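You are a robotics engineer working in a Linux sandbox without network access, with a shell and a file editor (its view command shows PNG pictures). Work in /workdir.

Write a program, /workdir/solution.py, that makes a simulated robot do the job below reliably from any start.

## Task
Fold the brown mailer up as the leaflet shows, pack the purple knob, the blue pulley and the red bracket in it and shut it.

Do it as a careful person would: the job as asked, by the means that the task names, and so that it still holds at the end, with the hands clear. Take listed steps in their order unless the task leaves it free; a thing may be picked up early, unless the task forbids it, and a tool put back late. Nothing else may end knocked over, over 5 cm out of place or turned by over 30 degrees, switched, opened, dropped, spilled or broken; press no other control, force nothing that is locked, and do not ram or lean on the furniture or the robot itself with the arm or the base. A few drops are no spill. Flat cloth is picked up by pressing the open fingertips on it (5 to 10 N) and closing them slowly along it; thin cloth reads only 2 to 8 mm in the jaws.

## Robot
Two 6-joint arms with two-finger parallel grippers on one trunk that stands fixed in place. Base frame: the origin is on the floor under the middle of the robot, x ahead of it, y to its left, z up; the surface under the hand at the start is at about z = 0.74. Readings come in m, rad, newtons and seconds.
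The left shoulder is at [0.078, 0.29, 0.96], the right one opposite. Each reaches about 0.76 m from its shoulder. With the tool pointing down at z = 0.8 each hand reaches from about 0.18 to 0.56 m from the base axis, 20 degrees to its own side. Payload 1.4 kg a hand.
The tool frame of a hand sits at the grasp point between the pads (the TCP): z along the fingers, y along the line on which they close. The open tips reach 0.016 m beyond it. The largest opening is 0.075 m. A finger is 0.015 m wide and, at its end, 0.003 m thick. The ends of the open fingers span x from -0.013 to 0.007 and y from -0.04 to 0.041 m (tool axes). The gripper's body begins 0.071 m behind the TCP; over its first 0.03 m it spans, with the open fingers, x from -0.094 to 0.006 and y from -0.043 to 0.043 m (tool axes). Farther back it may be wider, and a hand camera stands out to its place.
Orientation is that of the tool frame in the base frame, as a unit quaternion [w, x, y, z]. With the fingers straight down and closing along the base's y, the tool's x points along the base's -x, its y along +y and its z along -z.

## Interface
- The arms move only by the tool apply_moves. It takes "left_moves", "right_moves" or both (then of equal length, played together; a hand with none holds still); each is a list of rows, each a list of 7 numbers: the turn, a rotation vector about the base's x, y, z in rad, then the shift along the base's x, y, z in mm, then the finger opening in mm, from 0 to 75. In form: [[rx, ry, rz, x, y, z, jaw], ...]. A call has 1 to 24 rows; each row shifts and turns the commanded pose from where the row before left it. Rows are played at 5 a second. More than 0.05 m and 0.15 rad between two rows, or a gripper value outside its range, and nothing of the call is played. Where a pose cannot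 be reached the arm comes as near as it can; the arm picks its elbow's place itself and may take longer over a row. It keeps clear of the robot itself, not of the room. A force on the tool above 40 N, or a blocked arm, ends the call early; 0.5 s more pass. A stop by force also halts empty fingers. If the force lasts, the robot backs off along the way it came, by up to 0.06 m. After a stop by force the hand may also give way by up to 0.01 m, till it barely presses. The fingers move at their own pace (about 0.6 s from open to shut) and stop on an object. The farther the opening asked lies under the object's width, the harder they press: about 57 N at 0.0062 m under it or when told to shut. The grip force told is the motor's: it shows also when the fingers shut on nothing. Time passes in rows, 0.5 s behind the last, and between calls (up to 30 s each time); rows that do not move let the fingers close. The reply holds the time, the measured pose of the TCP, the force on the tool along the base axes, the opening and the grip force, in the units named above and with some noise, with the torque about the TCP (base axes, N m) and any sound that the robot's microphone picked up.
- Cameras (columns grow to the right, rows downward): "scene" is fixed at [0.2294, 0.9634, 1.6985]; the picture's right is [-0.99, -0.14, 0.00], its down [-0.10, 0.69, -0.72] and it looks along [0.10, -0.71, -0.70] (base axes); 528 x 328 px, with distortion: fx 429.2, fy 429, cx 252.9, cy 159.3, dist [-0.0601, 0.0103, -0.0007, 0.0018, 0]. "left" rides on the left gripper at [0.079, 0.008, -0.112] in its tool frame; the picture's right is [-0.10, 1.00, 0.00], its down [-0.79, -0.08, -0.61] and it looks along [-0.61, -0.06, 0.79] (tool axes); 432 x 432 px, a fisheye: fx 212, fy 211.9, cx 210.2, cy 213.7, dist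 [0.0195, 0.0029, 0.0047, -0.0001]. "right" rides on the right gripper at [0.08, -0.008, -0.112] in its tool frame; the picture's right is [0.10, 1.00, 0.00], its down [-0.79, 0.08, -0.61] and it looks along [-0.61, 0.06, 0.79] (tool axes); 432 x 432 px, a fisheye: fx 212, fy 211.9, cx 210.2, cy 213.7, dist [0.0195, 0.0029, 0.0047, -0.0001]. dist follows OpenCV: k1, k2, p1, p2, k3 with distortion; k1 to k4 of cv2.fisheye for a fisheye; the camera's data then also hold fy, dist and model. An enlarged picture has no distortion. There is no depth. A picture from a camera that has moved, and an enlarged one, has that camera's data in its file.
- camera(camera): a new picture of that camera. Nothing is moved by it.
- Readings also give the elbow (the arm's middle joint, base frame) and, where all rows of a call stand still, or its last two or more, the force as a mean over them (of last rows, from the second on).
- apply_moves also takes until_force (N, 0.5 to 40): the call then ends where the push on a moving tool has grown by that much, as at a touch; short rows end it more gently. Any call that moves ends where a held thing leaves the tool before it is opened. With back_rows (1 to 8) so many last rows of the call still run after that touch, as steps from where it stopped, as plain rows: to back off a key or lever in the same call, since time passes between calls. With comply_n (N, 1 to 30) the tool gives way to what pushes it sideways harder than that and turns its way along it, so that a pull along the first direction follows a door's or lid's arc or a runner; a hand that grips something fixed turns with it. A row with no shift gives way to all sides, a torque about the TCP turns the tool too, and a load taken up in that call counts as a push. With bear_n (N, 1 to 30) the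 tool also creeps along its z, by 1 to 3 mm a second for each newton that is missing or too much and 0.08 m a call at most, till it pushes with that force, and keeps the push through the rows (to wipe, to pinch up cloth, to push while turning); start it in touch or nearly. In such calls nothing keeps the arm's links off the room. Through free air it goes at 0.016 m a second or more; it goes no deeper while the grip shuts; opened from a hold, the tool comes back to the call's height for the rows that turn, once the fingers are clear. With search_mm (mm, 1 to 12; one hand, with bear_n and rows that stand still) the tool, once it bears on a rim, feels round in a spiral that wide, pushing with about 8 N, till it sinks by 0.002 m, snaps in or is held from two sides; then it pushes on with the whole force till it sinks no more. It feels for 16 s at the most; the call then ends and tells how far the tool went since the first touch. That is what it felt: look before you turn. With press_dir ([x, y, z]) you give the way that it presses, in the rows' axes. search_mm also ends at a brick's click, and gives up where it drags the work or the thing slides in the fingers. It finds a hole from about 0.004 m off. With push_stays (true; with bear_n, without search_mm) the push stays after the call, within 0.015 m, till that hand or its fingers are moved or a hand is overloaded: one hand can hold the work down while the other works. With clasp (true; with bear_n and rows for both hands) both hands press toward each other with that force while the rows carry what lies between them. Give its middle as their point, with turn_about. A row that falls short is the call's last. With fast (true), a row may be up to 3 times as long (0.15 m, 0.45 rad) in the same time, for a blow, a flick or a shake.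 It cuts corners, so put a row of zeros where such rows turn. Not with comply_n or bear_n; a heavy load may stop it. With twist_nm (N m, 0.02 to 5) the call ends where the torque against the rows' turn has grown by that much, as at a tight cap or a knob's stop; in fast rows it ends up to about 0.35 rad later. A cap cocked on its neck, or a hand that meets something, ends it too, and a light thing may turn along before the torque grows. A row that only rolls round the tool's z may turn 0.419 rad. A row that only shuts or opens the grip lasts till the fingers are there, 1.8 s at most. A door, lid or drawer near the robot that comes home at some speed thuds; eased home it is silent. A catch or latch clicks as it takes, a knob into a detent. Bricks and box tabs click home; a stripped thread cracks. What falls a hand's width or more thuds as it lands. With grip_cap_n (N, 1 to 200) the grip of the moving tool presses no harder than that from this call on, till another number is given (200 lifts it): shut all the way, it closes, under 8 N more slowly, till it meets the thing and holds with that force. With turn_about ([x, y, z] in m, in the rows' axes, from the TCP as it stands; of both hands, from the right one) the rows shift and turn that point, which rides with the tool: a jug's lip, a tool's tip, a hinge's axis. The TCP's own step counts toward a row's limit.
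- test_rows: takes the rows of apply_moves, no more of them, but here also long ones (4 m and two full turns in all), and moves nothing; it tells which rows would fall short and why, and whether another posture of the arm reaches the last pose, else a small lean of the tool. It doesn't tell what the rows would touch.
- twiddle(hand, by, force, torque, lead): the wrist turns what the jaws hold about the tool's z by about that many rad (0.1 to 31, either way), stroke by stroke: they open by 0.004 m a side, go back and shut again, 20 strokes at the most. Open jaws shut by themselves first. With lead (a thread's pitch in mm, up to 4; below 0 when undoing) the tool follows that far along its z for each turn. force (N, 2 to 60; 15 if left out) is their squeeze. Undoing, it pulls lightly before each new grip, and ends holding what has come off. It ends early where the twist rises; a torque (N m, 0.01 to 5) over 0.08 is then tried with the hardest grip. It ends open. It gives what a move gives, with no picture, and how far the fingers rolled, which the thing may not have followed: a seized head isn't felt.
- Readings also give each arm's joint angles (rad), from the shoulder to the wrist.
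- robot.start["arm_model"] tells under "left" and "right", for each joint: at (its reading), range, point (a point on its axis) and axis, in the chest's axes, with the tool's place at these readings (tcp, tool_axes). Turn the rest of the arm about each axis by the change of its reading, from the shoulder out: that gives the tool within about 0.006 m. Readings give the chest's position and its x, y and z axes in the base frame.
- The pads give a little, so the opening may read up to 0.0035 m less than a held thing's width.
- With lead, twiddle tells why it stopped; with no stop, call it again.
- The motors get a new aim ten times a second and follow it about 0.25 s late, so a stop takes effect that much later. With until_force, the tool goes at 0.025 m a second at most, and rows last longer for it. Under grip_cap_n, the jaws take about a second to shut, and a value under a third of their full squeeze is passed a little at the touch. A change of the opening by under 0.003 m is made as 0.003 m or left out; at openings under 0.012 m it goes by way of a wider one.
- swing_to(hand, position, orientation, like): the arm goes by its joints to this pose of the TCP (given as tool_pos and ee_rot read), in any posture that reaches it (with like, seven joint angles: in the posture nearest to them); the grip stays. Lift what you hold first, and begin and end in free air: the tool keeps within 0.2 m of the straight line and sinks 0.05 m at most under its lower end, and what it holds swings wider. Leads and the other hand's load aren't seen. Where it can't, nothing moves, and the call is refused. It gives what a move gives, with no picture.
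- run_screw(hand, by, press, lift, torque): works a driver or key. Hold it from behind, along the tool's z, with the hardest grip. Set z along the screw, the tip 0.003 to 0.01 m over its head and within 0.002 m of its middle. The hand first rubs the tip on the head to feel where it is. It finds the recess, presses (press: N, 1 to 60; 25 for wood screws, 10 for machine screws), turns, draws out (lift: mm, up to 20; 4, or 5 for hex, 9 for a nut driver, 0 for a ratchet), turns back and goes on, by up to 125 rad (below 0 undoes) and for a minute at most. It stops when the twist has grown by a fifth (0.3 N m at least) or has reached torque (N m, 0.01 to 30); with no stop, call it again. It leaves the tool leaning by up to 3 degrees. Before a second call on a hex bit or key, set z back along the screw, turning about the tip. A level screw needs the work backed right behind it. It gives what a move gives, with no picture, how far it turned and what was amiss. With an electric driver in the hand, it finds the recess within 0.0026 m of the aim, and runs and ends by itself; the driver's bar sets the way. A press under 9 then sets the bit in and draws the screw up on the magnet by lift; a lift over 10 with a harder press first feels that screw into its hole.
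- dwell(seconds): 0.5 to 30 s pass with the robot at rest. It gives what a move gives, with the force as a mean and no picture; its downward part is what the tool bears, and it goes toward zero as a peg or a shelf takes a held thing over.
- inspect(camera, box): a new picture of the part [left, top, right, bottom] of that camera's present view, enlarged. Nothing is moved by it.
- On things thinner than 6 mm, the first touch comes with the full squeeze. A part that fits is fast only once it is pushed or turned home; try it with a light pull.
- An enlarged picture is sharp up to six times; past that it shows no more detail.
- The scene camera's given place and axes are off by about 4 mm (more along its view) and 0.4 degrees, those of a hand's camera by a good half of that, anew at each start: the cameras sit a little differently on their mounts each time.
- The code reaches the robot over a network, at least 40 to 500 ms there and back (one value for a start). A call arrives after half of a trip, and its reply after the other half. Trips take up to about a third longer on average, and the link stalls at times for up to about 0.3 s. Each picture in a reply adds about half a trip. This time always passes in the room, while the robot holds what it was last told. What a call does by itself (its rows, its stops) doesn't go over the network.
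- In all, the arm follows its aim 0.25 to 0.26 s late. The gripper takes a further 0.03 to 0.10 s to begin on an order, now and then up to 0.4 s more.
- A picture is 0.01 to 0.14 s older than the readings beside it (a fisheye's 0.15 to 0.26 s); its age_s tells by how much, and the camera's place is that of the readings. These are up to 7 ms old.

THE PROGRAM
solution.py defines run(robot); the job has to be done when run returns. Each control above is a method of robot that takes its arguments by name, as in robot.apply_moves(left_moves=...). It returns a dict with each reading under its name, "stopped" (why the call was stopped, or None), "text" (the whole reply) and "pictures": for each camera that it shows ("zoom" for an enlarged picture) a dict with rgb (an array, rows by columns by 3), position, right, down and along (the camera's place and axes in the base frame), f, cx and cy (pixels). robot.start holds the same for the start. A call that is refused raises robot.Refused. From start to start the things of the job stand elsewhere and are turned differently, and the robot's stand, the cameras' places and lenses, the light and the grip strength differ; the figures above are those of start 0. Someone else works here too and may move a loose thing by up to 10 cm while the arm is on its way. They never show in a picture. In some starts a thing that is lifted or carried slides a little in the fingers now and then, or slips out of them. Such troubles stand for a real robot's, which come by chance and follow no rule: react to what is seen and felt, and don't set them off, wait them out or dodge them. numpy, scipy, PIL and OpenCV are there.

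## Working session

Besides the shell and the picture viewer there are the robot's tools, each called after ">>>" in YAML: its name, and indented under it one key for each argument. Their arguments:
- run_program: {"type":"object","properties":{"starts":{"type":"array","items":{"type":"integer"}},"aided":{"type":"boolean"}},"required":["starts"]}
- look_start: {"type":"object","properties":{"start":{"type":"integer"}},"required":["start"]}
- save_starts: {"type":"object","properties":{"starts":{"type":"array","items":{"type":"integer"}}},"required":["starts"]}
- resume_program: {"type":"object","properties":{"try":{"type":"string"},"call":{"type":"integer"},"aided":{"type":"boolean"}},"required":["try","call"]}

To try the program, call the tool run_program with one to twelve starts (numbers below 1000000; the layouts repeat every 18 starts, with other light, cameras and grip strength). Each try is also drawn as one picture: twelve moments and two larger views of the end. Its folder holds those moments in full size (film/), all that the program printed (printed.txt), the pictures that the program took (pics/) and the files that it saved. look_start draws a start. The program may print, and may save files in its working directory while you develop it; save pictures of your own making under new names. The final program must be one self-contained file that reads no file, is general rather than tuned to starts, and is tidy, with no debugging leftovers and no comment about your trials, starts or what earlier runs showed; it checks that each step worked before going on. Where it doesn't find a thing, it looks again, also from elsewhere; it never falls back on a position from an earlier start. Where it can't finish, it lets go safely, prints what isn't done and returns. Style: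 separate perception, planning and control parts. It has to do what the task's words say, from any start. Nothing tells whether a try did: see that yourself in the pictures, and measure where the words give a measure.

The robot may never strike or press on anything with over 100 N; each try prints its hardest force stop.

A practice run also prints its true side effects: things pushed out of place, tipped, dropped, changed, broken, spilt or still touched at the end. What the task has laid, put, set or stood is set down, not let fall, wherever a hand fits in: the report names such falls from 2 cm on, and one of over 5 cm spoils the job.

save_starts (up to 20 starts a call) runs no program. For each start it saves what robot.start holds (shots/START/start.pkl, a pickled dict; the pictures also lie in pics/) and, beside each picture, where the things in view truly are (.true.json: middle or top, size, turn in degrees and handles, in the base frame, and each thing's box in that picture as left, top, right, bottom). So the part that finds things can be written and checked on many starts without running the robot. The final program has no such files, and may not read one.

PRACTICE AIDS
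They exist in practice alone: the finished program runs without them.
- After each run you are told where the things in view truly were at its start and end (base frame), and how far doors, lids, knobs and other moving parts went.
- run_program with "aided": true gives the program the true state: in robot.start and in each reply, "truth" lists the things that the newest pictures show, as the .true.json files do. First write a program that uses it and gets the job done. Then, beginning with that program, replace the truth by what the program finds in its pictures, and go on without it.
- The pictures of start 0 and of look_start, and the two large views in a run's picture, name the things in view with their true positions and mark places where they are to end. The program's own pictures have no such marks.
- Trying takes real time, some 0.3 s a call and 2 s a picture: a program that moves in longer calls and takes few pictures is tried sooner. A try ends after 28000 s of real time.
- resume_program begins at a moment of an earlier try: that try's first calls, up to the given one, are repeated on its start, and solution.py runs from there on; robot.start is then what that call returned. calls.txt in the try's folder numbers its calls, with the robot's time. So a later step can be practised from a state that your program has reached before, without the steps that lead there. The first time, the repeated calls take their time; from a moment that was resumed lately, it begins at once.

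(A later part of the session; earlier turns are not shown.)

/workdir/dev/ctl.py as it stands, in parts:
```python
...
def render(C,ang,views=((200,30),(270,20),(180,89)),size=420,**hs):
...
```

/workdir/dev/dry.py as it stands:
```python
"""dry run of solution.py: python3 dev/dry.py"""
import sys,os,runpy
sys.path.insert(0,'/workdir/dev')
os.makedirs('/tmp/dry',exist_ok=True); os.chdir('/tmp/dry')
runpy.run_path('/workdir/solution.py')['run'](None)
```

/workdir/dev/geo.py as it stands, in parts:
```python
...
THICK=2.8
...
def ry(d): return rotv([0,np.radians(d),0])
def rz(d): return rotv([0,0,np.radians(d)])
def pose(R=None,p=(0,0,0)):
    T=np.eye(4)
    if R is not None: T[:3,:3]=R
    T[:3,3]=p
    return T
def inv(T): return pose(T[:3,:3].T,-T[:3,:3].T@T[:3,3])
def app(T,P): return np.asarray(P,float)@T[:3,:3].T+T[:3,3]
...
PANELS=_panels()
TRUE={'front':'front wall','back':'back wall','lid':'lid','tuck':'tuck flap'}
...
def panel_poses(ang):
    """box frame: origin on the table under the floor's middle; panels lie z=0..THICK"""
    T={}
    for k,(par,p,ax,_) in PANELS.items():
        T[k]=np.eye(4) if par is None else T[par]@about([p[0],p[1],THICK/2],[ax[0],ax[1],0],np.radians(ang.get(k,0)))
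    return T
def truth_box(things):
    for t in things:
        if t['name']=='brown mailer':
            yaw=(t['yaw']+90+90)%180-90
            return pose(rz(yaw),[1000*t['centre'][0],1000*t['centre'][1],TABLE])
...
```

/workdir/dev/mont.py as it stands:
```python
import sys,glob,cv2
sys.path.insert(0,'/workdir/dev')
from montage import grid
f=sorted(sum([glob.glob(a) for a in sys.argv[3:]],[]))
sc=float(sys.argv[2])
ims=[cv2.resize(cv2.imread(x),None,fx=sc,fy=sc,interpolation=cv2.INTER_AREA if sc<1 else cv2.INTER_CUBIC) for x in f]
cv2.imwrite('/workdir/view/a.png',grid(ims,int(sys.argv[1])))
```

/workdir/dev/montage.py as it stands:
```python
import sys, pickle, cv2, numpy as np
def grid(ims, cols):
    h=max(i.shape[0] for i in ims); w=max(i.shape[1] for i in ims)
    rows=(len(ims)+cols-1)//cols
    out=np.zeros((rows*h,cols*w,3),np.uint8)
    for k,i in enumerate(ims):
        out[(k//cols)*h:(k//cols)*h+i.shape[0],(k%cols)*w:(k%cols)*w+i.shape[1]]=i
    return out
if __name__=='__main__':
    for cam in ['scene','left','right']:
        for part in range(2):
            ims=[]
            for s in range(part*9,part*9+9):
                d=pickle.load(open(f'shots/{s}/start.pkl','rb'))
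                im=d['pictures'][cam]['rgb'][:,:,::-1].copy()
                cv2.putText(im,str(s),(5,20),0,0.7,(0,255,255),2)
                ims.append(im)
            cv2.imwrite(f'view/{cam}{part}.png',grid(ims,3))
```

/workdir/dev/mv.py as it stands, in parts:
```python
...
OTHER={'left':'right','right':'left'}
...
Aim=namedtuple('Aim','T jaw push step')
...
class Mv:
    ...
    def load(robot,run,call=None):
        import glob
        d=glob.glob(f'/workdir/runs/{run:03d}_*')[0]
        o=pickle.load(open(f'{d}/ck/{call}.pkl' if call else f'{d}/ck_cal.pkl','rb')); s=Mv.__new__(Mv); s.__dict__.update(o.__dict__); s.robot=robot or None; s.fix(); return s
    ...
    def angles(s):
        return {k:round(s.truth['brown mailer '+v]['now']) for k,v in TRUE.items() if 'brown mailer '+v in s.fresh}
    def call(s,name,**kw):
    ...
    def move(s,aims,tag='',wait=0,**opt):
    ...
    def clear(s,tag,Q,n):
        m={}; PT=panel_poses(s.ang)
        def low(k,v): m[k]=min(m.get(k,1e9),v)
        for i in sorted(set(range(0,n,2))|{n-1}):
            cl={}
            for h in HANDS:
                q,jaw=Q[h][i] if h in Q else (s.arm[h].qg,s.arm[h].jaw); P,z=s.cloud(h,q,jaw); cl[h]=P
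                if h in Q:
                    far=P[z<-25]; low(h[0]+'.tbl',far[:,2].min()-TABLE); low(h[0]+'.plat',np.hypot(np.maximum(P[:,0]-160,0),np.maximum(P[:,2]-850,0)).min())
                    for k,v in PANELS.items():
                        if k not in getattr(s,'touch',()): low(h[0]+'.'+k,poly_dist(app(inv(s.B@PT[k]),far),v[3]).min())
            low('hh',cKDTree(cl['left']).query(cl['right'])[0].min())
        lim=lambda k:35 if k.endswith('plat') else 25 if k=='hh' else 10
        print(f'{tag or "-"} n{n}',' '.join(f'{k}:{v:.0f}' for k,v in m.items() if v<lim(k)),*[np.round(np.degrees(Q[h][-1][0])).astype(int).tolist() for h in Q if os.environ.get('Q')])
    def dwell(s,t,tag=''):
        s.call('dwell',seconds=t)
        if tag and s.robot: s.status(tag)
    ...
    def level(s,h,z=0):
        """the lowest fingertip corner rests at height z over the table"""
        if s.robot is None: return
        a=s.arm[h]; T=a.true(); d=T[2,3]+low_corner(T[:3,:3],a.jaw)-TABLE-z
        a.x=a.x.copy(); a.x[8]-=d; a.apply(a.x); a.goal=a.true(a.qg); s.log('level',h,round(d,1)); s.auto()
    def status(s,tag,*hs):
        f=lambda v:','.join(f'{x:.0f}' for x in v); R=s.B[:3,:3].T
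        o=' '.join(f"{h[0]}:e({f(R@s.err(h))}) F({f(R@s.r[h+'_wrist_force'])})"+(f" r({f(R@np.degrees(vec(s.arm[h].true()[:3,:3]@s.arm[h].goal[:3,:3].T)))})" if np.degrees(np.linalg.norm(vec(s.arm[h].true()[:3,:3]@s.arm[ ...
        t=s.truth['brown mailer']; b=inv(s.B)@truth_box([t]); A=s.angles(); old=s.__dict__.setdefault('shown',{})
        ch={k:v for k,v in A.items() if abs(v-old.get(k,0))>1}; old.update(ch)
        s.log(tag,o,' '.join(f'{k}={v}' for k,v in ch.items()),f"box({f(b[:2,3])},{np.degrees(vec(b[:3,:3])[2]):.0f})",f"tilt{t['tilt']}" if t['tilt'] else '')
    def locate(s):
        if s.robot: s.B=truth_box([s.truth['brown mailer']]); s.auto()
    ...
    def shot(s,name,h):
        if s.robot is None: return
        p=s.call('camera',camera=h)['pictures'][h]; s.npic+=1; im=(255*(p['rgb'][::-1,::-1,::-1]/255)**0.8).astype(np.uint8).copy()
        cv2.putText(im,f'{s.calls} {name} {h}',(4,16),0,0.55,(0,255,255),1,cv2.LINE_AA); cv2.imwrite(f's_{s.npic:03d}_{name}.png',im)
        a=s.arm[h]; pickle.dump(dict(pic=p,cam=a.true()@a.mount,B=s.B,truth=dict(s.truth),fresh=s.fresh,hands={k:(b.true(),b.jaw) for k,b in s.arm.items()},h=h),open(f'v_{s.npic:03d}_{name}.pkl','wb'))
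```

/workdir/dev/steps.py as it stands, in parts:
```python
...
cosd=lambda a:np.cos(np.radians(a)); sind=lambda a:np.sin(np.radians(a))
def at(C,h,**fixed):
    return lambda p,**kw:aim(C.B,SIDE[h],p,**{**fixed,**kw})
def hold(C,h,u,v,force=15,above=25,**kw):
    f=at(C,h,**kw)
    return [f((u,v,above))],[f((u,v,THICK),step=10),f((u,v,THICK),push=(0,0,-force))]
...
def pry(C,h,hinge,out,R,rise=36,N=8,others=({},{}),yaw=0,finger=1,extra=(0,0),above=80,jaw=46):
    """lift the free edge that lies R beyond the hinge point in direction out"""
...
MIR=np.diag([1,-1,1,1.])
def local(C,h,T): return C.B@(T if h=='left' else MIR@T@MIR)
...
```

```bash
cd /workdir; cat >> dev/steps.py <<'EOF'
def wing_grip(C,h,th,phi,fore,lid=0,B=None,push=(0,0,0),step=12,jaw=0,lift=0):
    R=rx(-90)@ry(fore)@DOWN; G=pose(R,np.array([197,120,THICK/2])-R@[-3,0,TIP-11])
    T=pose(None,[0,0,lift])@panel_poses(dict(back=th,lid=lid,wingL=phi))['wingL']@G; B=C.B if B is None else B
    return Aim(B@(T if h=='left' else MIR@T@MIR),jaw,B[:3,:3]@(np.array(push,float)*[1,SIDE[h],1]),step)
def back2(C,h='left',goal=pose(None,[410,0,TABLE])):
    o=OTHER[h]; C.touch=('wingL','lid','back','tuck','bearL')
    off,_=hold(C,o,165,10,force=18,yaw=0,lean=(-18,22),jaw=0); fl=lambda:hold(C,o,-25,-10,20,yaw=-20,lean=(-15,25),jaw=0); up,down=fl()
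    g=lambda *a,**k:wing_grip(C,h,*a,**k); T=g(0,35,-14).T
    def fork(v,z,J=30,step=8):
        R=(inv(C.B)@T)[:3,:3]; R=R if h=='left' else MIR[:3,:3]@R@MIR[:3,:3]
        return Aim(local(C,h,pose(R,np.array([200,v,z])-R@[-1.5,J/2,TIP])),J,np.zeros(3),step)
    C.move({h:[fork(150,30,step=30),fork(142,6)],o:off+up+down},'ready')
    C.move({h:[fork(120,7),g(0,35,-14,step=5,jaw=8),g(0,35,-14)]},'pinch',wait=3)
    C.move({h:[g(20,35,-14),g(45,30,-5)]},'45')
    C.move({h:[g(60,25,10)]},'60',wait=2)
    C.move({h:[g(75,18,25)]},'75',wait=2)
    C.move({h:[g(90,10,40)]},'90',wait=2)
    C.move({h:[g(95,10,40)]},'95',wait=2)
    C.move({h:[g(90,10,40)]},'90',wait=2)
    C.move({h:[g(70,10,40)]},'70',wait=2)
    C.move({h:[g(55,10,40)]},'55',wait=2)
    C.move({o:up},'off')
    C.move({h:[g(55,10,40,B=goal,lift=3),g(55,10,40,B=goal)]},'moved'); C.B=goal; C.shot('moved',o); 
    if C.robot: C.status('goal',h)
    C.locate(); up,down=fl()
    C.move({o:up+down},'hold')
    C.move({h:[g(75,8,42),g(95,4,45,push=(0,0,-4)),g(115,0,48,push=(0,0,-10))]},'115')
    C.move({o:up+[at(C,o,yaw=-20,lean=(-10,30))((-60,150,110))]},'off')
    C.move({h:[g(130,-3,48,lid=-3,push=(0,0,-10))]},'130')
    C.move({h:[g(146,-5,48,lid=-5,push=(0,0,-10))]},'146'); C.shot('over',o); C.dwell(4,'held')
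    C.move({h:[g(125,0,48,push=(0,0,-6)),g(105,0,48,push=(0,0,-2)),g(87,0,48)]},'87')
    T=g(87,0,48,jaw=25); C.move({h:[T,T,T._replace(T=T.T@pose(None,[0,0,-45]))]},'free'); C.shot('free',h)
EOF
cat > solution.py <<'EOF'
import sys; sys.path.insert(0,'/workdir/dev')
from steps import *
def run(robot):
    C=Mv.load(robot,22,30); back2(C)
EOF
Q=1 python3 dev/dry.py
```

```text
ready n17  [5, 72, 57, 26, 36, 14] [39, 37, 114, 6, 82, 31]
pinch n9  [8, 71, 61, 20, 37, 19]
45 n9  [7, 42, 108, -30, 30, 7]
60 n5  [7, 36, 105, -4, 27, -21]
75 n5  [9, 31, 103, 20, 31, -50]
90 n6  [14, 22, 109, 26, 42, -67]
95 n3  [14, 17, 118, 17, 43, -67]
90 n3  [14, 22, 109, 26, 42, -67]
70 n6  [12, 49, 66, 64, 40, -69]
   IK lean left (6, array([ 11.,  71.,  29.,  85.,  39., -64.]))
55 n5  [11, 71, 29, 85, 39, -64]
off n4  [39, 34, 114, 10, 82, 31]
   IK lean left (6, array([  8.,  76.,  20.,  85.,  38., -58.]))
moved n4  [8, 76, 20, 85, 38, -58]
hold n9  [35, 43, 103, 13, 76, 21]
   IK lean left (2, array([  9.,  72.,  25.,  85.,  39., -63.]))
115 n12  [20, 6, 137, -5, 58, -71]
off n11  [11, 16, 117, 36, 61, -1]
130 n3  [24, 3, 153, -27, 63, -74]
146 n3  [30, 15, 168, -65, 72, -77]
87 n12  [13, 34, 86, 47, 48, -74]
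free n6  [9, 33, 81, 57, 48, -80]
```

```bash
cd /workdir; python3 - <<'EOF'
s=open('dev/steps.py').read()
a=s.index("    C.move({h:[g(75,18,25)]},'75'"); b=s.index("    C.move({o:up+[at(C,o,yaw=-20,lean=(-10,30))")
s=s[:a]+"""    C.move({h:[g(75,18,18)]},'75',wait=2)
    C.move({h:[g(90,10,22)]},'90',wait=2)
    C.move({h:[g(96,10,22)]},'96',wait=2)
    C.move({h:[g(90,10,22)]},'90',wait=2)
    C.move({h:[g(70,15,18)]},'70',wait=2)
    C.move({h:[g(55,18,15)]},'55',wait=2)
    C.move({o:up},'off')
    C.move({h:[g(55,18,15,B=goal,lift=3),g(55,18,15,B=goal)]},'moved'); C.B=goal; C.shot('moved',o)
    if C.robot: C.status('goal',h)
    C.locate(); up,down=fl()
    C.move({o:up+down},'hold')
    C.move({h:[g(75,12,25),g(95,4,40,push=(0,0,-4)),g(115,0,48,push=(0,0,-10))]},'115')
"""+s[b:]
open('dev/steps.py','w').write(s)
EOF
python3 dev/dry.py
```

```text
ready n17 
pinch n9 
45 n9 
60 n5 
75 n5 
90 n5 
96 n4 
90 n4 
70 n6 
55 n5 
off n4 
moved n4 
hold n9 
115 n12 
off n11 
130 n3 
146 n3 
87 n12 
free n6 
```

>>> resume_program:
  try: "022_start13"
  call: 30
  aided: true

```text
start 13: the program ran to its end; ended at 89 s after 23 calls; force stops 0; side effects: none; picture: runs/027_start13/film.png
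truly, at the start (base frame, m): brown mailer middle [0.369, -0.002, 0.741], turned -97.0 degrees; purple knob middle [0.638, 0.151, 0.75], turned -125.0 degrees; brown mailer inside top [0.373, -0.003, 0.743], turned -97.0 degrees; blue pulley middle [0.572, -0.274, 0.75], turned 41.0 degrees; red bracket middle [0.464, -0.272, 0.75], turned 70.0 degrees; brown mailer left front ear middle [0.296, 0.13, 0.741], turned to -0.0 degrees (shut 90.0, open 0.0); brown mailer front wall middle [0.28, 0.009, 0.741], turned to 0.0 degrees (shut 90.0, open 0.0); bearing plate middle [0.37, -0.47, 0.744], turned -90.0 degrees; brown mailer left outer wall middle [0.385, 0.124, 0.741], turned to 0.0 degrees (shut 90.0, open 0.0); brown mailer left wall top middle [0.389, 0.157, 0.741], turned to 0.0 degrees (shut 90.0, open 0.0); brown mailer left inner wall middle [0.393, 0.188, 0.741], turned to 0.0 degrees (shut 90.0, open 0.0); spacer tube middle [0.456, -0.502, 0.763], turned -90.0 degrees; spacer tube middle [0.456, -0.45, 0.763], turned -90.0 degrees; brown mailer left back ear middle [0.473, 0.108, 0.741], turned to 0.0 degrees (shut 90.0, open 0.0); brown mailer right front ear middle [0.266, -0.113, 0.741], turned to -0.0 degrees (shut 90.0, open 0.0); brown mailer back wall middle [0.459, -0.013, 0.741], turned to -0.0 degrees (shut 90.0, open 0.0)
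truly, at the end (base frame, m): brown mailer middle [0.392, -0.022, 0.741], turned -86.0 degrees; purple knob middle [0.638, 0.151, 0.75], turned -125.0 degrees; brown mailer inside top [0.396, -0.021, 0.743], turned -86.0 degrees; blue pulley middle [0.572, -0.274, 0.75], turned 41.0 degrees; red bracket middle [0.464, -0.272, 0.75], turned 70.0 degrees; brown mailer left lid wing middle [0.462, 0.092, 0.859], turned to 5.9 degrees (shut 90.0, open 0.0); brown mailer right front ear middle [0.312, -0.15, 0.742], turned to 0.5 degrees (shut 90.0, open 0.0); brown mailer right wall top middle [0.404, -0.181, 0.742], turned to 0.0 degrees (shut 90.0, open 0.0); brown mailer right outer wall middle [0.402, -0.149, 0.742], turned to 0.5 degrees (shut 90.0, open 0.0); brown mailer right lid wing middle [0.481, -0.124, 0.859], turned to -1.1 degrees (shut 90.0, open 0.0); brown mailer right inner wall middle [0.406, -0.213, 0.742], turned to 0.0 degrees (shut 90.0, open 0.0); brown mailer left back ear middle [0.453, 0.105, 0.768], turned to -1.4 degrees (shut 90.0, open 0.0); brown mailer right back ear middle [0.471, -0.139, 0.768], turned to -1.4 degrees (shut 90.0, open 0.0); brown mailer tuck flap middle [0.491, -0.015, 0.937], turned to -35.8 degrees (shut 90.0, open 0.0); brown mailer lid middle [0.472, -0.016, 0.857], turned to 13.2 degrees (shut 90.0, open 0.0); brown mailer left wall top middle [0.381, 0.138, 0.742], turned to -0.0 degrees (shut 90.0, open 0.0)
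truly, parts that move: brown mailer left front ear turns from 90 (shut) to 0 (open) degrees: -0 at the start, -0 to 1.1 on the way, 1.1 at the end; brown mailer front wall turns from 90 (shut) to 0 (open) degrees: 0 at the start, 0 to 0.4 on the way, 0.4 at the end; brown mailer left outer wall turns from 90 (shut) to 0 (open) degrees: 0 at the start, 0 to 0.9 on the way, 0 at the end; brown mailer left wall top turns from 90 (shut) to 0 (open) degrees: 0 at the start, 0 to 0 on the way, -0 at the end; brown mailer left inner wall turns from 90 (shut) to 0 (open) degrees: 0 at the start, 0 to 0 on the way, -0 at the end; brown mailer left back ear turns from 90 (shut) to 0 (open) degrees: 0 at the start, -1.5 to 0 on the way, -1.4 at the end; brown mailer right front ear turns from 90 (shut) to 0 (open) degrees: -0 at the start, -0 to 0.5 on the way, 0.5 at the end; brown mailer back wall turns from 90 (shut) to 0 (open) degrees: -0 at the start, -0 to 89.9 on the way, 82.3 at the end
```

```bash
cd /workdir; R=$(ls -d runs/*|tail -1); cat $R/log.txt; python3 dev/mont.py 3 1 "$R/s_*.png"
```

```text
[31 t46] ready l:e(-1,1,-1) F(4,2,0) r:e(-3,-5,-3) F(-3,-8,28) wingL=22 box(-1,-1,0) 
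[32 t48] pinch l:e(-1,0,3) F(3,2,-0) w2.2 wingL=34 box(-1,-0,0) 
[33 t51] 45 l:e(7,4,-7) F(6,-3,-3) r(1,2,3) w2.2 back=34 lid=8 box(0,0,0) 
[34 t53] 60 l:e(5,2,-3) F(3,0,-3) w2.2 back=51 wingL=27 box(0,0,0) 
[35 t55] 75 l:e(4,3,-1) F(4,1,-2) w2.2 back=68 wingL=19 box(0,0,0) 
[36 t56] 90 l:e(3,3,0) F(4,2,-2) w2.2 back=84 lid=6 wingL=11 box(0,0,0) 
[37 t58] 96 l:e(3,4,1) F(2,3,-2) w2.2 back=90 box(0,0,0) 
[38 t60] 90 l:e(2,4,-0) F(-1,0,-1) w2.2 back=86 lid=4 box(0,0,0) 
[39 t62] 70 l:e(1,5,-2) F(-3,-1,1) r(2,-0,1) w2.2 back=65 lid=6 wingL=16 box(0,0,0) 
[40 t63] 55 l:e(-0,5,-2) F(-5,0,2) r(2,-0,0) w2.2 back=51 wingL=19 box(-0,1,0) 
[41 t65] off r:e(-2,-1,-0) F(0,0,-3) lid=4 box(2,-4,1) tilt1
[42 t66] moved l:e(-8,-1,-5) F(-2,-0,1) r(0,2,0) w2.2 wingL=16 box(34,-7,10) 
[43 t66] goal l:e(-8,0,-5) F(-2,-0,2) r(0,2,0) w2.2  box(-8,-13,3) 
[44 t69] hold r:e(-2,-6,-1) F(-3,-3,26)  box(0,0,0) 
[45 t73] !!  {'the right forearm leant on something, up to 10 N': ''}
[45 t73] 115 l:e(19,7,2) F(10,2,4) r(-2,-2,5) w2.5 back=82 lid=34 wingL=6 box(-2,2,1) 
[46 t76] !!  {'the right forearm leant on something, up to 4 N': ''}
[46 t76] off r:e(1,-0,2) F(-1,1,-1) lid=36 tuck=-36 wingL=0 box(1,-1,4) 
[47 t77] 130 l:e(10,4,8) F(2,2,9) r(-1,-3,2) w2.2 lid=30 wingL=-2 box(-1,-1,3) 
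[48 t78] 146 l:e(-0,-0,6) F(2,1,9) r(-1,-2,0) w2.2 lid=10 box(1,-5,0) 
[50 t84] held  bearL=-2 box(1,-5,0) 
[51 t87] 87 l:e(1,-0,1) F(-6,1,1) w2.2 lid=13 box(-9,-9,1) tilt1
[52 t89] free l:e(-0,0,1) F(-1,-1,-3) wingL=6 box(-10,-8,1) 
```

View /workdir/view/a.png

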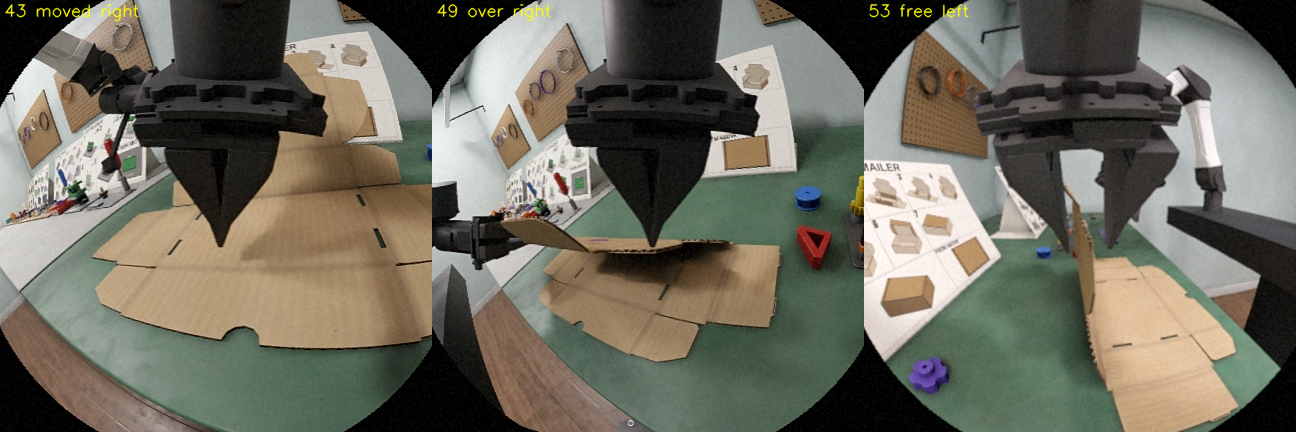

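```bash
cd /workdir
cat >> dev/steps.py <<'EOF'
def front_wall(C,h='left'):
    o=OTHER[h]; C.touch=('front','floor','fearL','fearR')
    up,down=hold(C,o,22,68,force=22,yaw=-90,lean=(-10,30),jaw=0,above=30); far=at(C,o,yaw=-60,lean=(-10,30))((-30,130,110))
    f0=at(C,h,yaw=-60,lean=(-8,0),jaw=36)
    C.move({h:[f0((-40,190,140))],o:[far]},'ready')
    f,P=pry(C,h,(-61.5,-20),(-1,0),58.5,38,10,({o:up},{o:down}),yaw=-90,finger=-1,jaw=36,extra=(0,10),above=90)
    C.move({h:[f(P(54,36)),f(P(70,34))]},'off')
    def g(a,push=3,lean=12):
        d=np.array([-cosd(a),sind(a)]); n=np.array([sind(a),cosd(a)]); pad=np.array([-sind(lean),cosd(lean)])
        tip=58.5*d-1.4*n-15*pad if a<90-lean else 43.5*d-1.4*n
        return at(C,h,yaw=-90,lean=(-lean,18),jaw=36,finger=-1,step=8)((-61.5+tip[0],68,1.4+tip[1]),push=(push*n[0],0,push*n[1]))
    s=at(C,h,yaw=-90,lean=(-12,18),jaw=36,finger=-1)
    C.move({h:[s((-130,68,34)),s((-128,68,4),step=10)]},'seat')
    C.move({h:[s((-116,68,4),step=5),g(30),g(42)]},'42')
    C.move({h:[g(a) for a in(54,66,78,90)]},'90')
    C.move({h:[g(a,4) for a in(105,120,135,150)]},'150'); C.shot('over',o); C.dwell(4,'held')
    C.move({h:[g(a,0) for a in(130,110,90,80)]+[s((-68,68,75))]},'free'); C.shot('free',h)
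EOF
cat > solution.py <<'EOF'
import sys; sys.path.insert(0,'/workdir/dev')
from steps import *
def run(robot):
    C=Mv.load(robot,27,53); C.B=truth_box([C.truth['brown mailer']]); C.ang=dict(back=82,lid=13,tuck=-36); front_wall(C)
EOF
Q=1 python3 dev/dry.py
```

```text
ready n9  [34, 10, 112, 48, 95, -25] [14, 17, 114, 39, 60, -43]
- n11 r.lid:9 r.tuck:7 r.wingR:9 hh:10 [63, 39, 101, 24, 93, -25] [23, 35, 109, 22, 63, -63]
touch n7 r.lid:8 r.tuck:4 r.wingR:9 hh:19 [63, 41, 101, 21, 93, -25] [23, 39, 110, 17, 63, -63]
edge n4 hh:14 [63, 41, 100, 22, 93, -26]
carry n13 hh:5 [61, 37, 97, 29, 93, -27]
off n3 hh:8 [64, 36, 100, 27, 93, -24]
seat n8  [57, 22, 135, -3, 92, -31]
42 n7  [53, 20, 131, 3, 90, -34]
90 n8  [48, 21, 123, 10, 88, -40]
150 n8  [43, 28, 118, 8, 86, -44]
free n9  [48, 16, 121, 17, 88, -39]
```

```bash
cd /workdir; sed -i "s/up,down=hold(C,o,22,68,force=22,yaw=-90,lean=(-10,30),jaw=0,above=30)/up,down=hold(C,o,16,62,force=24,yaw=-90,lean=(-15,30),jaw=0,above=30)/; s/f,P=pry(C,h,(-61.5,-20),(-1,0)/f,P=pry(C,h,(-61.5,24),(-1,0)/" dev/steps.py; Q=1 python3 dev/dry.py
```

```text
ready n9  [34, 10, 112, 48, 95, -25] [14, 17, 114, 39, 60, -43]
- n10 hh:10 [61, 32, 113, 18, 93, -27] [25, 31, 117, 12, 66, -60]
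touch n7 hh:11 [61, 34, 113, 15, 93, -27] [25, 36, 117, 7, 66, -60]
edge n4 hh:4 [60, 35, 113, 16, 92, -28]
carry n13 hh:2 [58, 30, 109, 24, 92, -30]
off n3 hh:3 [61, 29, 112, 22, 93, -27]
seat n6 hh:19 [57, 22, 135, -3, 92, -31]
42 n7  [53, 20, 131, 3, 90, -34]
90 n8  [48, 21, 123, 10, 88, -40]
150 n8 hh:22 [43, 28, 118, 8, 86, -44]
free n9 hh:22 [48, 16, 121, 17, 88, -39]
```

```bash
cd /workdir; sed -i "s/up,down=hold(C,o,16,62,force=24,yaw=-90,lean=(-15,30),jaw=0,above=30)/up,down=hold(C,o,16,62,force=24,yaw=-90,lean=(-12,36),jaw=0,above=30)/; s/jaw=36,extra=(0,10),above=90/jaw=36,extra=(0,22),above=90/; s/lean=(-lean,18)/lean=(-lean,22)/; s/lean=(-12,18),jaw=36/lean=(-12,22),jaw=36/" dev/steps.py; Q=1 python3 dev/dry.py
```

```text
ready n9  [34, 10, 112, 48, 95, -25] [14, 17, 114, 39, 60, -43]
- n10 hh:18 [58, 25, 126, 1, 86, -29] [22, 33, 115, 13, 58, -62]
touch n7 hh:18 [58, 28, 127, -2, 86, -29] [22, 37, 116, 8, 58, -62]
edge n4 hh:12 [57, 28, 126, -2, 86, -30]
carry n13 hh:11 [55, 23, 122, 7, 85, -32]
off n3 hh:13 [59, 21, 126, 5, 87, -29]
seat n6  [56, 20, 139, -9, 89, -31]
42 n7  [52, 18, 135, -2, 87, -35]
90 n8  [46, 19, 127, 5, 85, -41]
150 n8  [41, 27, 121, 3, 83, -45]
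free n9  [47, 14, 125, 12, 85, -40]
```

```bash
cd /workdir; python3 - <<'EOF'
s=open('dev/mv.py').read()
s=s.replace("""            low('hh',cKDTree(cl['left']).query(cl['right'])[0].min())
""","""            d,j=cKDTree(cl['left']).query(cl['right']); k=d.argmin()
            if d[k]<m.get('hh',1e9): where=(np.round(app(inv(s.B),cl['right'][k])).astype(int).tolist(),'zl',int(zs['left'][j[k]]),'zr',int(zs['right'][k]))
            low('hh',d[k])
""").replace("cl={}\n","cl={}; zs={}\n").replace("cl[h]=P\n","cl[h]=P; zs[h]=z\n")
s=s.replace("for k,v in m.items() if v<lim(k)),","for k,v in m.items() if v<lim(k)),*(where if m['hh']<25 else ()),")
open('dev/mv.py','w').write(s)
EOF
python3 dev/dry.py
```

```text
ready n9 
- n10 hh:18 [-53, -41, 159] zl -61 zr -83
touch n7 hh:18 [-52, -37, 119] zl -61 zr -71
edge n4 hh:12 [-51, -33, 121] zl -61 zr -71
carry n13 hh:11 [-51, -33, 121] zl -61 zr -71
off n3 hh:13 [-53, -41, 131] zl -47 zr -83
seat n6 
42 n7 
90 n8 
150 n8 
free n9 
```

```bash
cd /workdir; sed -i "s/f,P=pry(C,h,(-61.5,24),(-1,0),58.5,38,10,({o:up},{o:down}),yaw=-90,finger=-1,jaw=36/f,P=pry(C,h,(-61.5,36),(-1,0),58.5,38,10,({o:up},{o:down}),yaw=-90,finger=-1,jaw=28/" dev/steps.py; python3 dev/dry.py
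```

```text
ready n9 
- n9 
touch n7 
edge n4 hh:23 [-50, -31, 111] zl -61 zr -61
carry n13 hh:23 [-53, -41, 131] zl -47 zr -83
off n3 
seat n6 
42 n7 
90 n8 
150 n8 
free n9 
```

>>> resume_program:
  try: "027_start13"
  call: 53
  aided: true

```text
start 13: the program ran to its end; ended at 120 s after 14 calls; force stops 0; side effects: mailer is still touched; picture: runs/028_start13/film.png
truly, at the start (base frame, m): brown mailer middle [0.369, -0.002, 0.741], turned -97.0 degrees; purple knob middle [0.638, 0.151, 0.75], turned -125.0 degrees; brown mailer inside top [0.373, -0.003, 0.743], turned -97.0 degrees; blue pulley middle [0.572, -0.274, 0.75], turned 41.0 degrees; red bracket middle [0.464, -0.272, 0.75], turned 70.0 degrees; brown mailer left front ear middle [0.296, 0.13, 0.741], turned to -0.0 degrees (shut 90.0, open 0.0); brown mailer front wall middle [0.28, 0.009, 0.741], turned to 0.0 degrees (shut 90.0, open 0.0); bearing plate middle [0.37, -0.47, 0.744], turned -90.0 degrees; brown mailer left outer wall middle [0.385, 0.124, 0.741], turned to 0.0 degrees (shut 90.0, open 0.0); brown mailer left wall top middle [0.389, 0.157, 0.741], turned to 0.0 degrees (shut 90.0, open 0.0); brown mailer left inner wall middle [0.393, 0.188, 0.741], turned to 0.0 degrees (shut 90.0, open 0.0); spacer tube middle [0.456, -0.502, 0.763], turned -90.0 degrees; spacer tube middle [0.456, -0.45, 0.763], turned -90.0 degrees; brown mailer left back ear middle [0.473, 0.108, 0.741], turned to 0.0 degrees (shut 90.0, open 0.0); brown mailer right front ear middle [0.266, -0.113, 0.741], turned to -0.0 degrees (shut 90.0, open 0.0); brown mailer back wall middle [0.459, -0.013, 0.741], turned to -0.0 degrees (shut 90.0, open 0.0)
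truly, at the end (base frame, m): brown mailer middle [0.406, -0.017, 0.741], turned -92.0 degrees; purple knob middle [0.638, 0.151, 0.75], turned -125.0 degrees; brown mailer inside top [0.41, -0.018, 0.743], turned -92.0 degrees; blue pulley middle [0.572, -0.274, 0.75], turned 41.0 degrees; red bracket middle [0.464, -0.272, 0.75], turned 70.0 degrees; brown mailer right outer wall middle [0.402, -0.145, 0.742], turned to 0.2 degrees (shut 90.0, open 0.0); brown mailer right back ear middle [0.472, -0.141, 0.768], turned to -1.4 degrees (shut 90.0, open 0.0); brown mailer right wall top middle [0.401, -0.177, 0.742], turned to 0.0 degrees (shut 90.0, open 0.0); brown mailer back wall middle [0.475, -0.019, 0.769], turned to 73.6 degrees (shut 90.0, open 0.0); brown mailer right front ear middle [0.313, -0.137, 0.742], turned to 0.5 degrees (shut 90.0, open 0.0); brown mailer left front ear middle [0.32, 0.107, 0.742], turned to 1.0 degrees (shut 90.0, open 0.0); brown mailer front wall middle [0.315, -0.015, 0.742], turned to 0.0 degrees (shut 90.0, open 0.0); brown mailer right inner wall middle [0.4, -0.209, 0.742], turned to 0.0 degrees (shut 90.0, open 0.0); brown mailer right lid wing middle [0.484, -0.128, 0.858], turned to -1.0 degrees (shut 90.0, open 0.0); brown mailer left outer wall middle [0.409, 0.11, 0.742], turned to 0.1 degrees (shut 90.0, open 0.0); brown mailer lid middle [0.487, -0.02, 0.857], turned to 13.3 degrees (shut 90.0, open 0.0)
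truly, parts that move: brown mailer left front ear turns from 90 (shut) to 0 (open) degrees: -0 at the start, -0 to 1.1 on the way, 1 at the end; brown mailer front wall turns from 90 (shut) to 0 (open) degrees: 0 at the start, 0 to 0.4 on the way, 0 at the end; brown mailer left outer wall turns from 90 (shut) to 0 (open) degrees: 0 at the start, 0 to 0.9 on the way, 0.1 at the end; brown mailer left wall top turns from 90 (shut) to 0 (open) degrees: 0 at the start, 0 to 0 on the way, -0 at the end; brown mailer left inner wall turns from 90 (shut) to 0 (open) degrees: 0 at the start, 0 to 0 on the way, -0 at the end; brown mailer left back ear turns from 90 (shut) to 0 (open) degrees: 0 at the start, -1.5 to 0 on the way, -1.3 at the end; brown mailer right front ear turns from 90 (shut) to 0 (open) degrees: -0 at the start, -0 to 0.5 on the way, 0.5 at the end; brown mailer back wall turns from 90 (shut) to 0 (open) degrees: -0 at the start, -0 to 89.9 on the way, 73.6 at the end
```

```bash
cd /workdir; R=$(ls -d runs/*|tail -1); cat $R/log.txt; python3 dev/mont.py 3 1 "$R/s_*.png"
```

```text
[54 t92] ready l:e(-2,1,-2) F(0,0,2) r:e(2,-0,-1) F(1,-0,-1)  box(0,0,0) 
[56 t96] touch l:e(-4,4,3) F(-2,3,12) r:e(-6,-6,-5) F(-7,-5,32) back=74 box(0,0,0) 
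[56 t96] level left 3.3
[57 t98] edge l:e(20,12,4) F(-3,1,1) r(2,-3,3)  box(13,3,-5) 
[58 t101] carry l:e(48,-4,21) F(-1,0,-2) r(-2,-9,4)  box(13,3,-6) 
[59 t103] off l:e(-0,2,-1) F(3,-4,-0)  box(13,3,-6) 
[60 t105] seat l:e(-2,4,-3) F(-0,-0,1)  box(13,3,-6) 
[61 t107] 42 l:e(14,-9,13) F(-0,-0,-2) r(-2,-3,1)  box(13,3,-6) 
[62 t109] 90 l:e(15,-2,7) F(-2,2,1) r(-0,-3,1)  box(13,3,-6) 
[63 t112] 150 l:e(3,7,-6) F(-3,3,1)  box(13,3,-6) 
[65 t117] held   box(13,4,-6) 
[66 t119] free l:e(1,-0,1) F(-1,-0,-2)  box(14,4,-6) 
```

View /workdir/view/a.png

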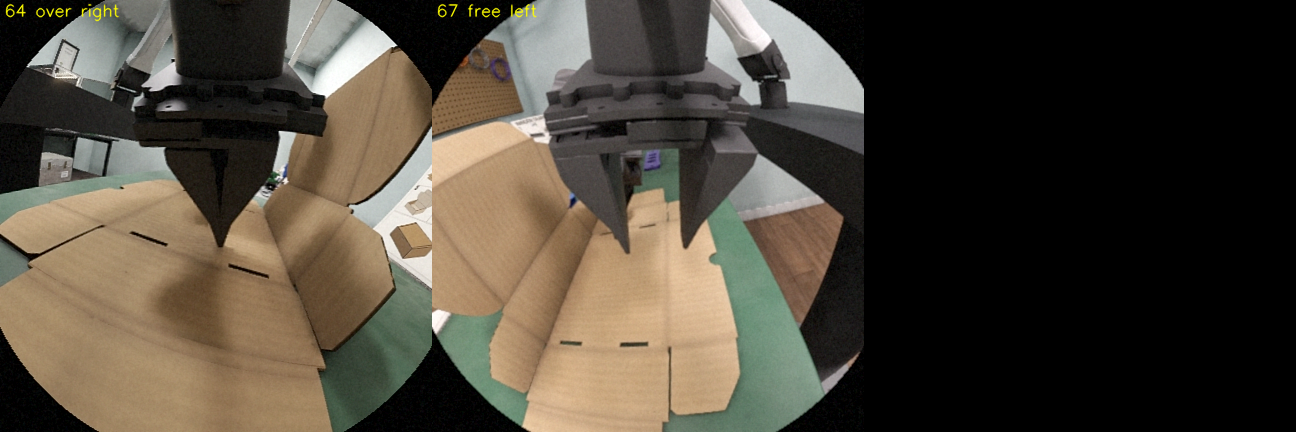

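```bash
cd /workdir; R=$(ls -d runs/*|tail -1); ls $R/film; tail -16 $R/calls.txt | cut -c1-150; python3 - <<'EOF'
import pickle,sys
sys.path.insert(0,'/workdir/dev')
from mv import *
for c in range(54,60):
    C=Mv.load(None,28,c); print(c,C.angles(),C.r['text'][-300:] if c in(55,) else '')
EOF
```

```text
00_40s.png
01_46s.png
02_56s.png
03_61s.png
04_67s.png
05_73s.png
06_84s.png
07_89s.png
08_94s.png
09_101s.png
10_117s.png
11_120s.png
52 88.8 s apply_moves
53 89.0 s camera
54 91.8 s apply_moves
55 94.3 s apply_moves
56 96.5 s apply_moves
57 98.1 s apply_moves
58 101.4 s apply_moves
59 102.8 s apply_moves
60 104.7 s apply_moves
61 106.9 s apply_moves
62 109.3 s apply_moves
63 111.6 s apply_moves
64 111.9 s camera
65 116.8 s dwell
66 119.3 s apply_moves
67 119.6 s camera
54 {'lid': 13, 'fearL': 1, 'outerL': 0, 'topL': 0, 'innerL': 0, 'wingL': 6, 'bearR': -1, 'fearR': 0, 'outerR': 0, 'topR': 0, 'innerR': 0, 'wingR': -1} 
55 {'front': 0, 'back': 74, 'lid': 13, 'fearL': 1, 'outerL': 0, 'topL': 0, 'bearR': -1, 'fearR': 0, 'outerR': 0, 'topR': 0, 'innerR': 0, 'wingR': -1} 0.0, 2.019, 0.229, 1.012, -1.089]
right_elbow: [0.2108, -0.24, 1.1821]
left joints allow a turn about the tool's z of: [0.524, -0.698]
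right joints allow a turn about the tool's z of: [3.316, -0.873]
chest position: [-0.0, -0.0, 0.9601]
chest axes: [[1.0, 0.0, 0.0], [0.0, 1.0, 0.0], [0.0, 0.0, 1.0]]
56 {'front': 0, 'back': 74, 'lid': 13, 'fearL': 1, 'outerL': 0, 'topL': 0, 'bearR': -1, 'fearR': 0, 'outerR': 0, 'topR': 0, 'innerR': 0, 'wingR': -1} 
57 {'front': 0, 'back': 74, 'lid': 13, 'fearL': 1, 'outerL': 0, 'topL': 0, 'bearR': -1, 'fearR': 0, 'outerR': 0, 'topR': 0, 'innerR': 0, 'wingR': -1} 
58 {'front': 0, 'back': 74, 'lid': 13, 'fearL': 1, 'outerL': 0, 'topL': 0, 'bearR': -1, 'fearR': 0, 'outerR': 0, 'topR': 0, 'innerR': 0, 'wingR': -1} 
59 {'front': 0, 'back': 74, 'lid': 13, 'fearL': 1, 'outerL': 0, 'topL': 0, 'bearR': -1, 'fearR': 0, 'outerR': 0, 'topR': 0, 'innerR': 0, 'wingR': -1} 
```

View /workdir/runs/028_start13/film.png

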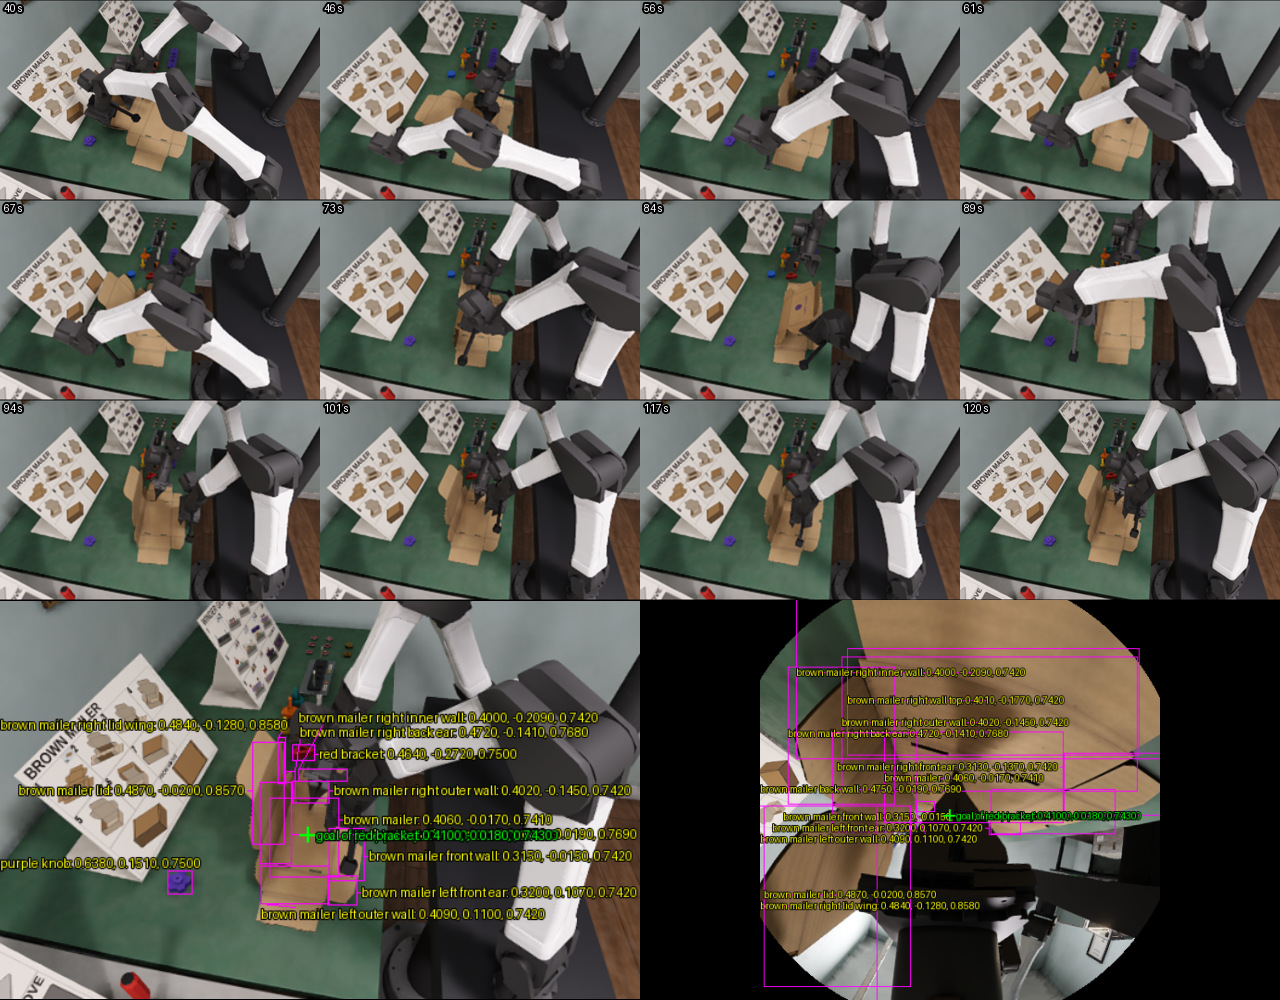

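```bash
cd /workdir
python3 - <<'EOF'
s=open('dev/mv.py').read()
s=s.replace("""        return {k:round(s.truth['brown mailer '+v]['now']) for k,v in TRUE.items() if 'brown mailer '+v in s.fresh}""",
"""        A={k:round(s.truth['brown mailer '+v]['now']) for k,v in TRUE.items() if 'brown mailer '+v in s.fresh}
        if 'brown mailer' in s.fresh:
            I=inv(truth_box([s.truth['brown mailer']]))
            for k,kids,sg in (('back',('lid','bearL','bearR'),1),('front',('fearL','fearR'),-1)):
                for c in kids:
                    if k not in A and c in A: p=app(I,1000*np.array(s.truth['brown mailer '+TRUE[c]]['pivot'])); A[k]=round(np.degrees(np.arctan2(p[2]-1.4,sg*p[0]-61.5)))
        return A""")
open('dev/mv.py','w').write(s)
s=open('dev/steps.py').read()
s+='''
def pry2(C,h,hinge,out,R,rise,N,holder,yaw=0,finger=1,extra=(0,0),above=80,jaw=46,force=22,up=30):
    """holder: function(z,push,step) in the other hand's frame"""
    g=OTHER[h]; o=np.array(out,float); f=at(C,h,yaw=yaw,lean=8*o+extra,jaw=jaw,finger=finger); H=np.array(hinge,float)
    P=lambda x,z:(*(H+o*x),z); push=lambda a,b:(*(-a*o),-b); back=lambda a:holder(THICK,push=(a*o[0],-a*o[1],-force))
    C.move({h:[f(P(R+7,above)),f(P(R+7,15))],g:[holder(max(above,up)),holder(up)]})
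    C.move({h:[f(P(R+7,0),step=8),f(P(R+7,0),push=push(0,6))],g:[holder(THICK,step=10),back(0)]},'touch'); C.level(h)
    C.move({h:[f(P(R+2,0),push=push(2,6)),f(P(R-1,0),push=push(4,6)),f(P(R-1,0),push=push(6,5)),f(P(R-1,0),push=push(N,3))],g:[back(0),back(1),back(2.5),back(N/2)]},'edge')
    C.move({h:[f(P(R-1,2),push=push(N,0))]+[f(P((R-1)*cosd(a),2+R*sind(a)),push=push(N,0),step=4) for a in np.linspace(0,rise,5)[1:]]},'carry')
    e=R*cosd(rise),R*sind(rise)
    C.move({h:[f(P(e[0]+6,e[1])),f(P(R+10,e[1]))],g:[back(0)]},'off')
    return f,P
def holder(C,h,u,v,**kw):
    f=at(C,h,**kw); return lambda z,**k:f((u,v,z),**k)
'''
a=s.index("    up,down=hold(C,o,16,62"); b=s.index("    def g(a,push=3,lean=12)")
s=s[:a]+"""    far=at(C,o,yaw=-60,lean=(-10,30))((-30,130,110)); f0=at(C,h,yaw=-60,lean=(-8,0),jaw=36)
    C.move({h:[f0((-40,190,140))],o:[far]},'ready')
    pry2(C,h,(-61.5,24),(-1,0),58.5,38,10,holder(C,o,26,-15,yaw=-90,lean=(-8,36)),yaw=-90,finger=-1,jaw=28,extra=(0,10),above=90,force=24)
    H=holder(C,o,22,65,yaw=-90,lean=(-10,36)); shift=[holder(C,o,26,-15,yaw=-90,lean=(-8,36))(15),H(15),H(THICK,step=10),H(THICK,push=(0,0,-24))]
"""+s[b:]
s=s.replace("s((-128,68,4),step=10)]},'seat')","s((-128,68,4),step=10)],o:shift},'seat')")
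open('dev/steps.py','w').write(s)
EOF
sed -i 's/C.ang=dict(back=82,lid=13,tuck=-36)/C.ang=dict(back=80,lid=8,tuck=0)/' solution.py; python3 dev/dry.py
```

```text
ready n9 
- n10 r.lid:10 r.tuck:0 hh:4 [-37, 2, 203] zl -61 zr -71
touch n7 r.lid:7 r.tuck:0 hh:19 [-71, -54, 230] zl -300 zr -300
edge n4 r.lid:7 r.tuck:1 hh:11 [-57, -47, 214] zl -300 zr -300
carry n13 hh:7 [-61, -49, 271] zl -300 zr -300
off n3 r.lid:7 r.tuck:1 hh:10 [-61, -49, 271] zl -300 zr -300
seat n13 r.lid:9 r.tuck:0
42 n7 
90 n8 
150 n8 
free n9 
```

```bash
cd /workdir; python3 - <<'EOF'
s=open('dev/mv.py').read()
s=s.replace("""        lim=lambda k:35""","""        if tag in os.environ.get('V','').split(',') and tag: s.render(tag,cl)
        lim=lambda k:35""")
s+='''    def render(s,tag,cl,views=((180,5),(270,5),(180,89)),size=400):
        PT=panel_poses({**s.ang,**getattr(s,'show',{})}); ims=[]
        for az,el in views:
            V=np.array([[0,1,0],[0,0,-1],[-1,0,0]])@ry(el)@rz(-az); im=np.full((size,size,3),255,np.uint8); sc=size/640
            pr=lambda P:(P-[0,0,130 if el<45 else 0])@V.T*sc+[size/2,size/2,0]
            Qs=[pr(app(PT[k],np.c_[v[3],np.full(len(v[3]),THICK/2)])) for k,v in PANELS.items()]
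            for Q in Qs: cv2.fillPoly(im,[np.int32(Q[:,:2])],(170,205,230))
            for Q in Qs: cv2.polylines(im,[np.int32(Q[:,:2])],True,(30,60,110),1)
            for h,P in cl.items():
                for p in pr(app(inv(s.B),P)): cv2.circle(im,(int(p[0]),int(p[1])),0,(0,0,200) if h=='left' else (200,0,0),1)
            cv2.putText(im,tag,(4,16),0,0.5,(0,0,0),1); ims.append(im)
        s.pics=getattr(s,'pics',[])+[np.hstack(ims)]; cv2.imwrite('/workdir/view/a.png',np.vstack(s.pics))
'''
open('dev/mv.py','w').write(s)
EOF
V=edge,150 python3 dev/dry.py >/dev/null
```

```text
(no output)
```

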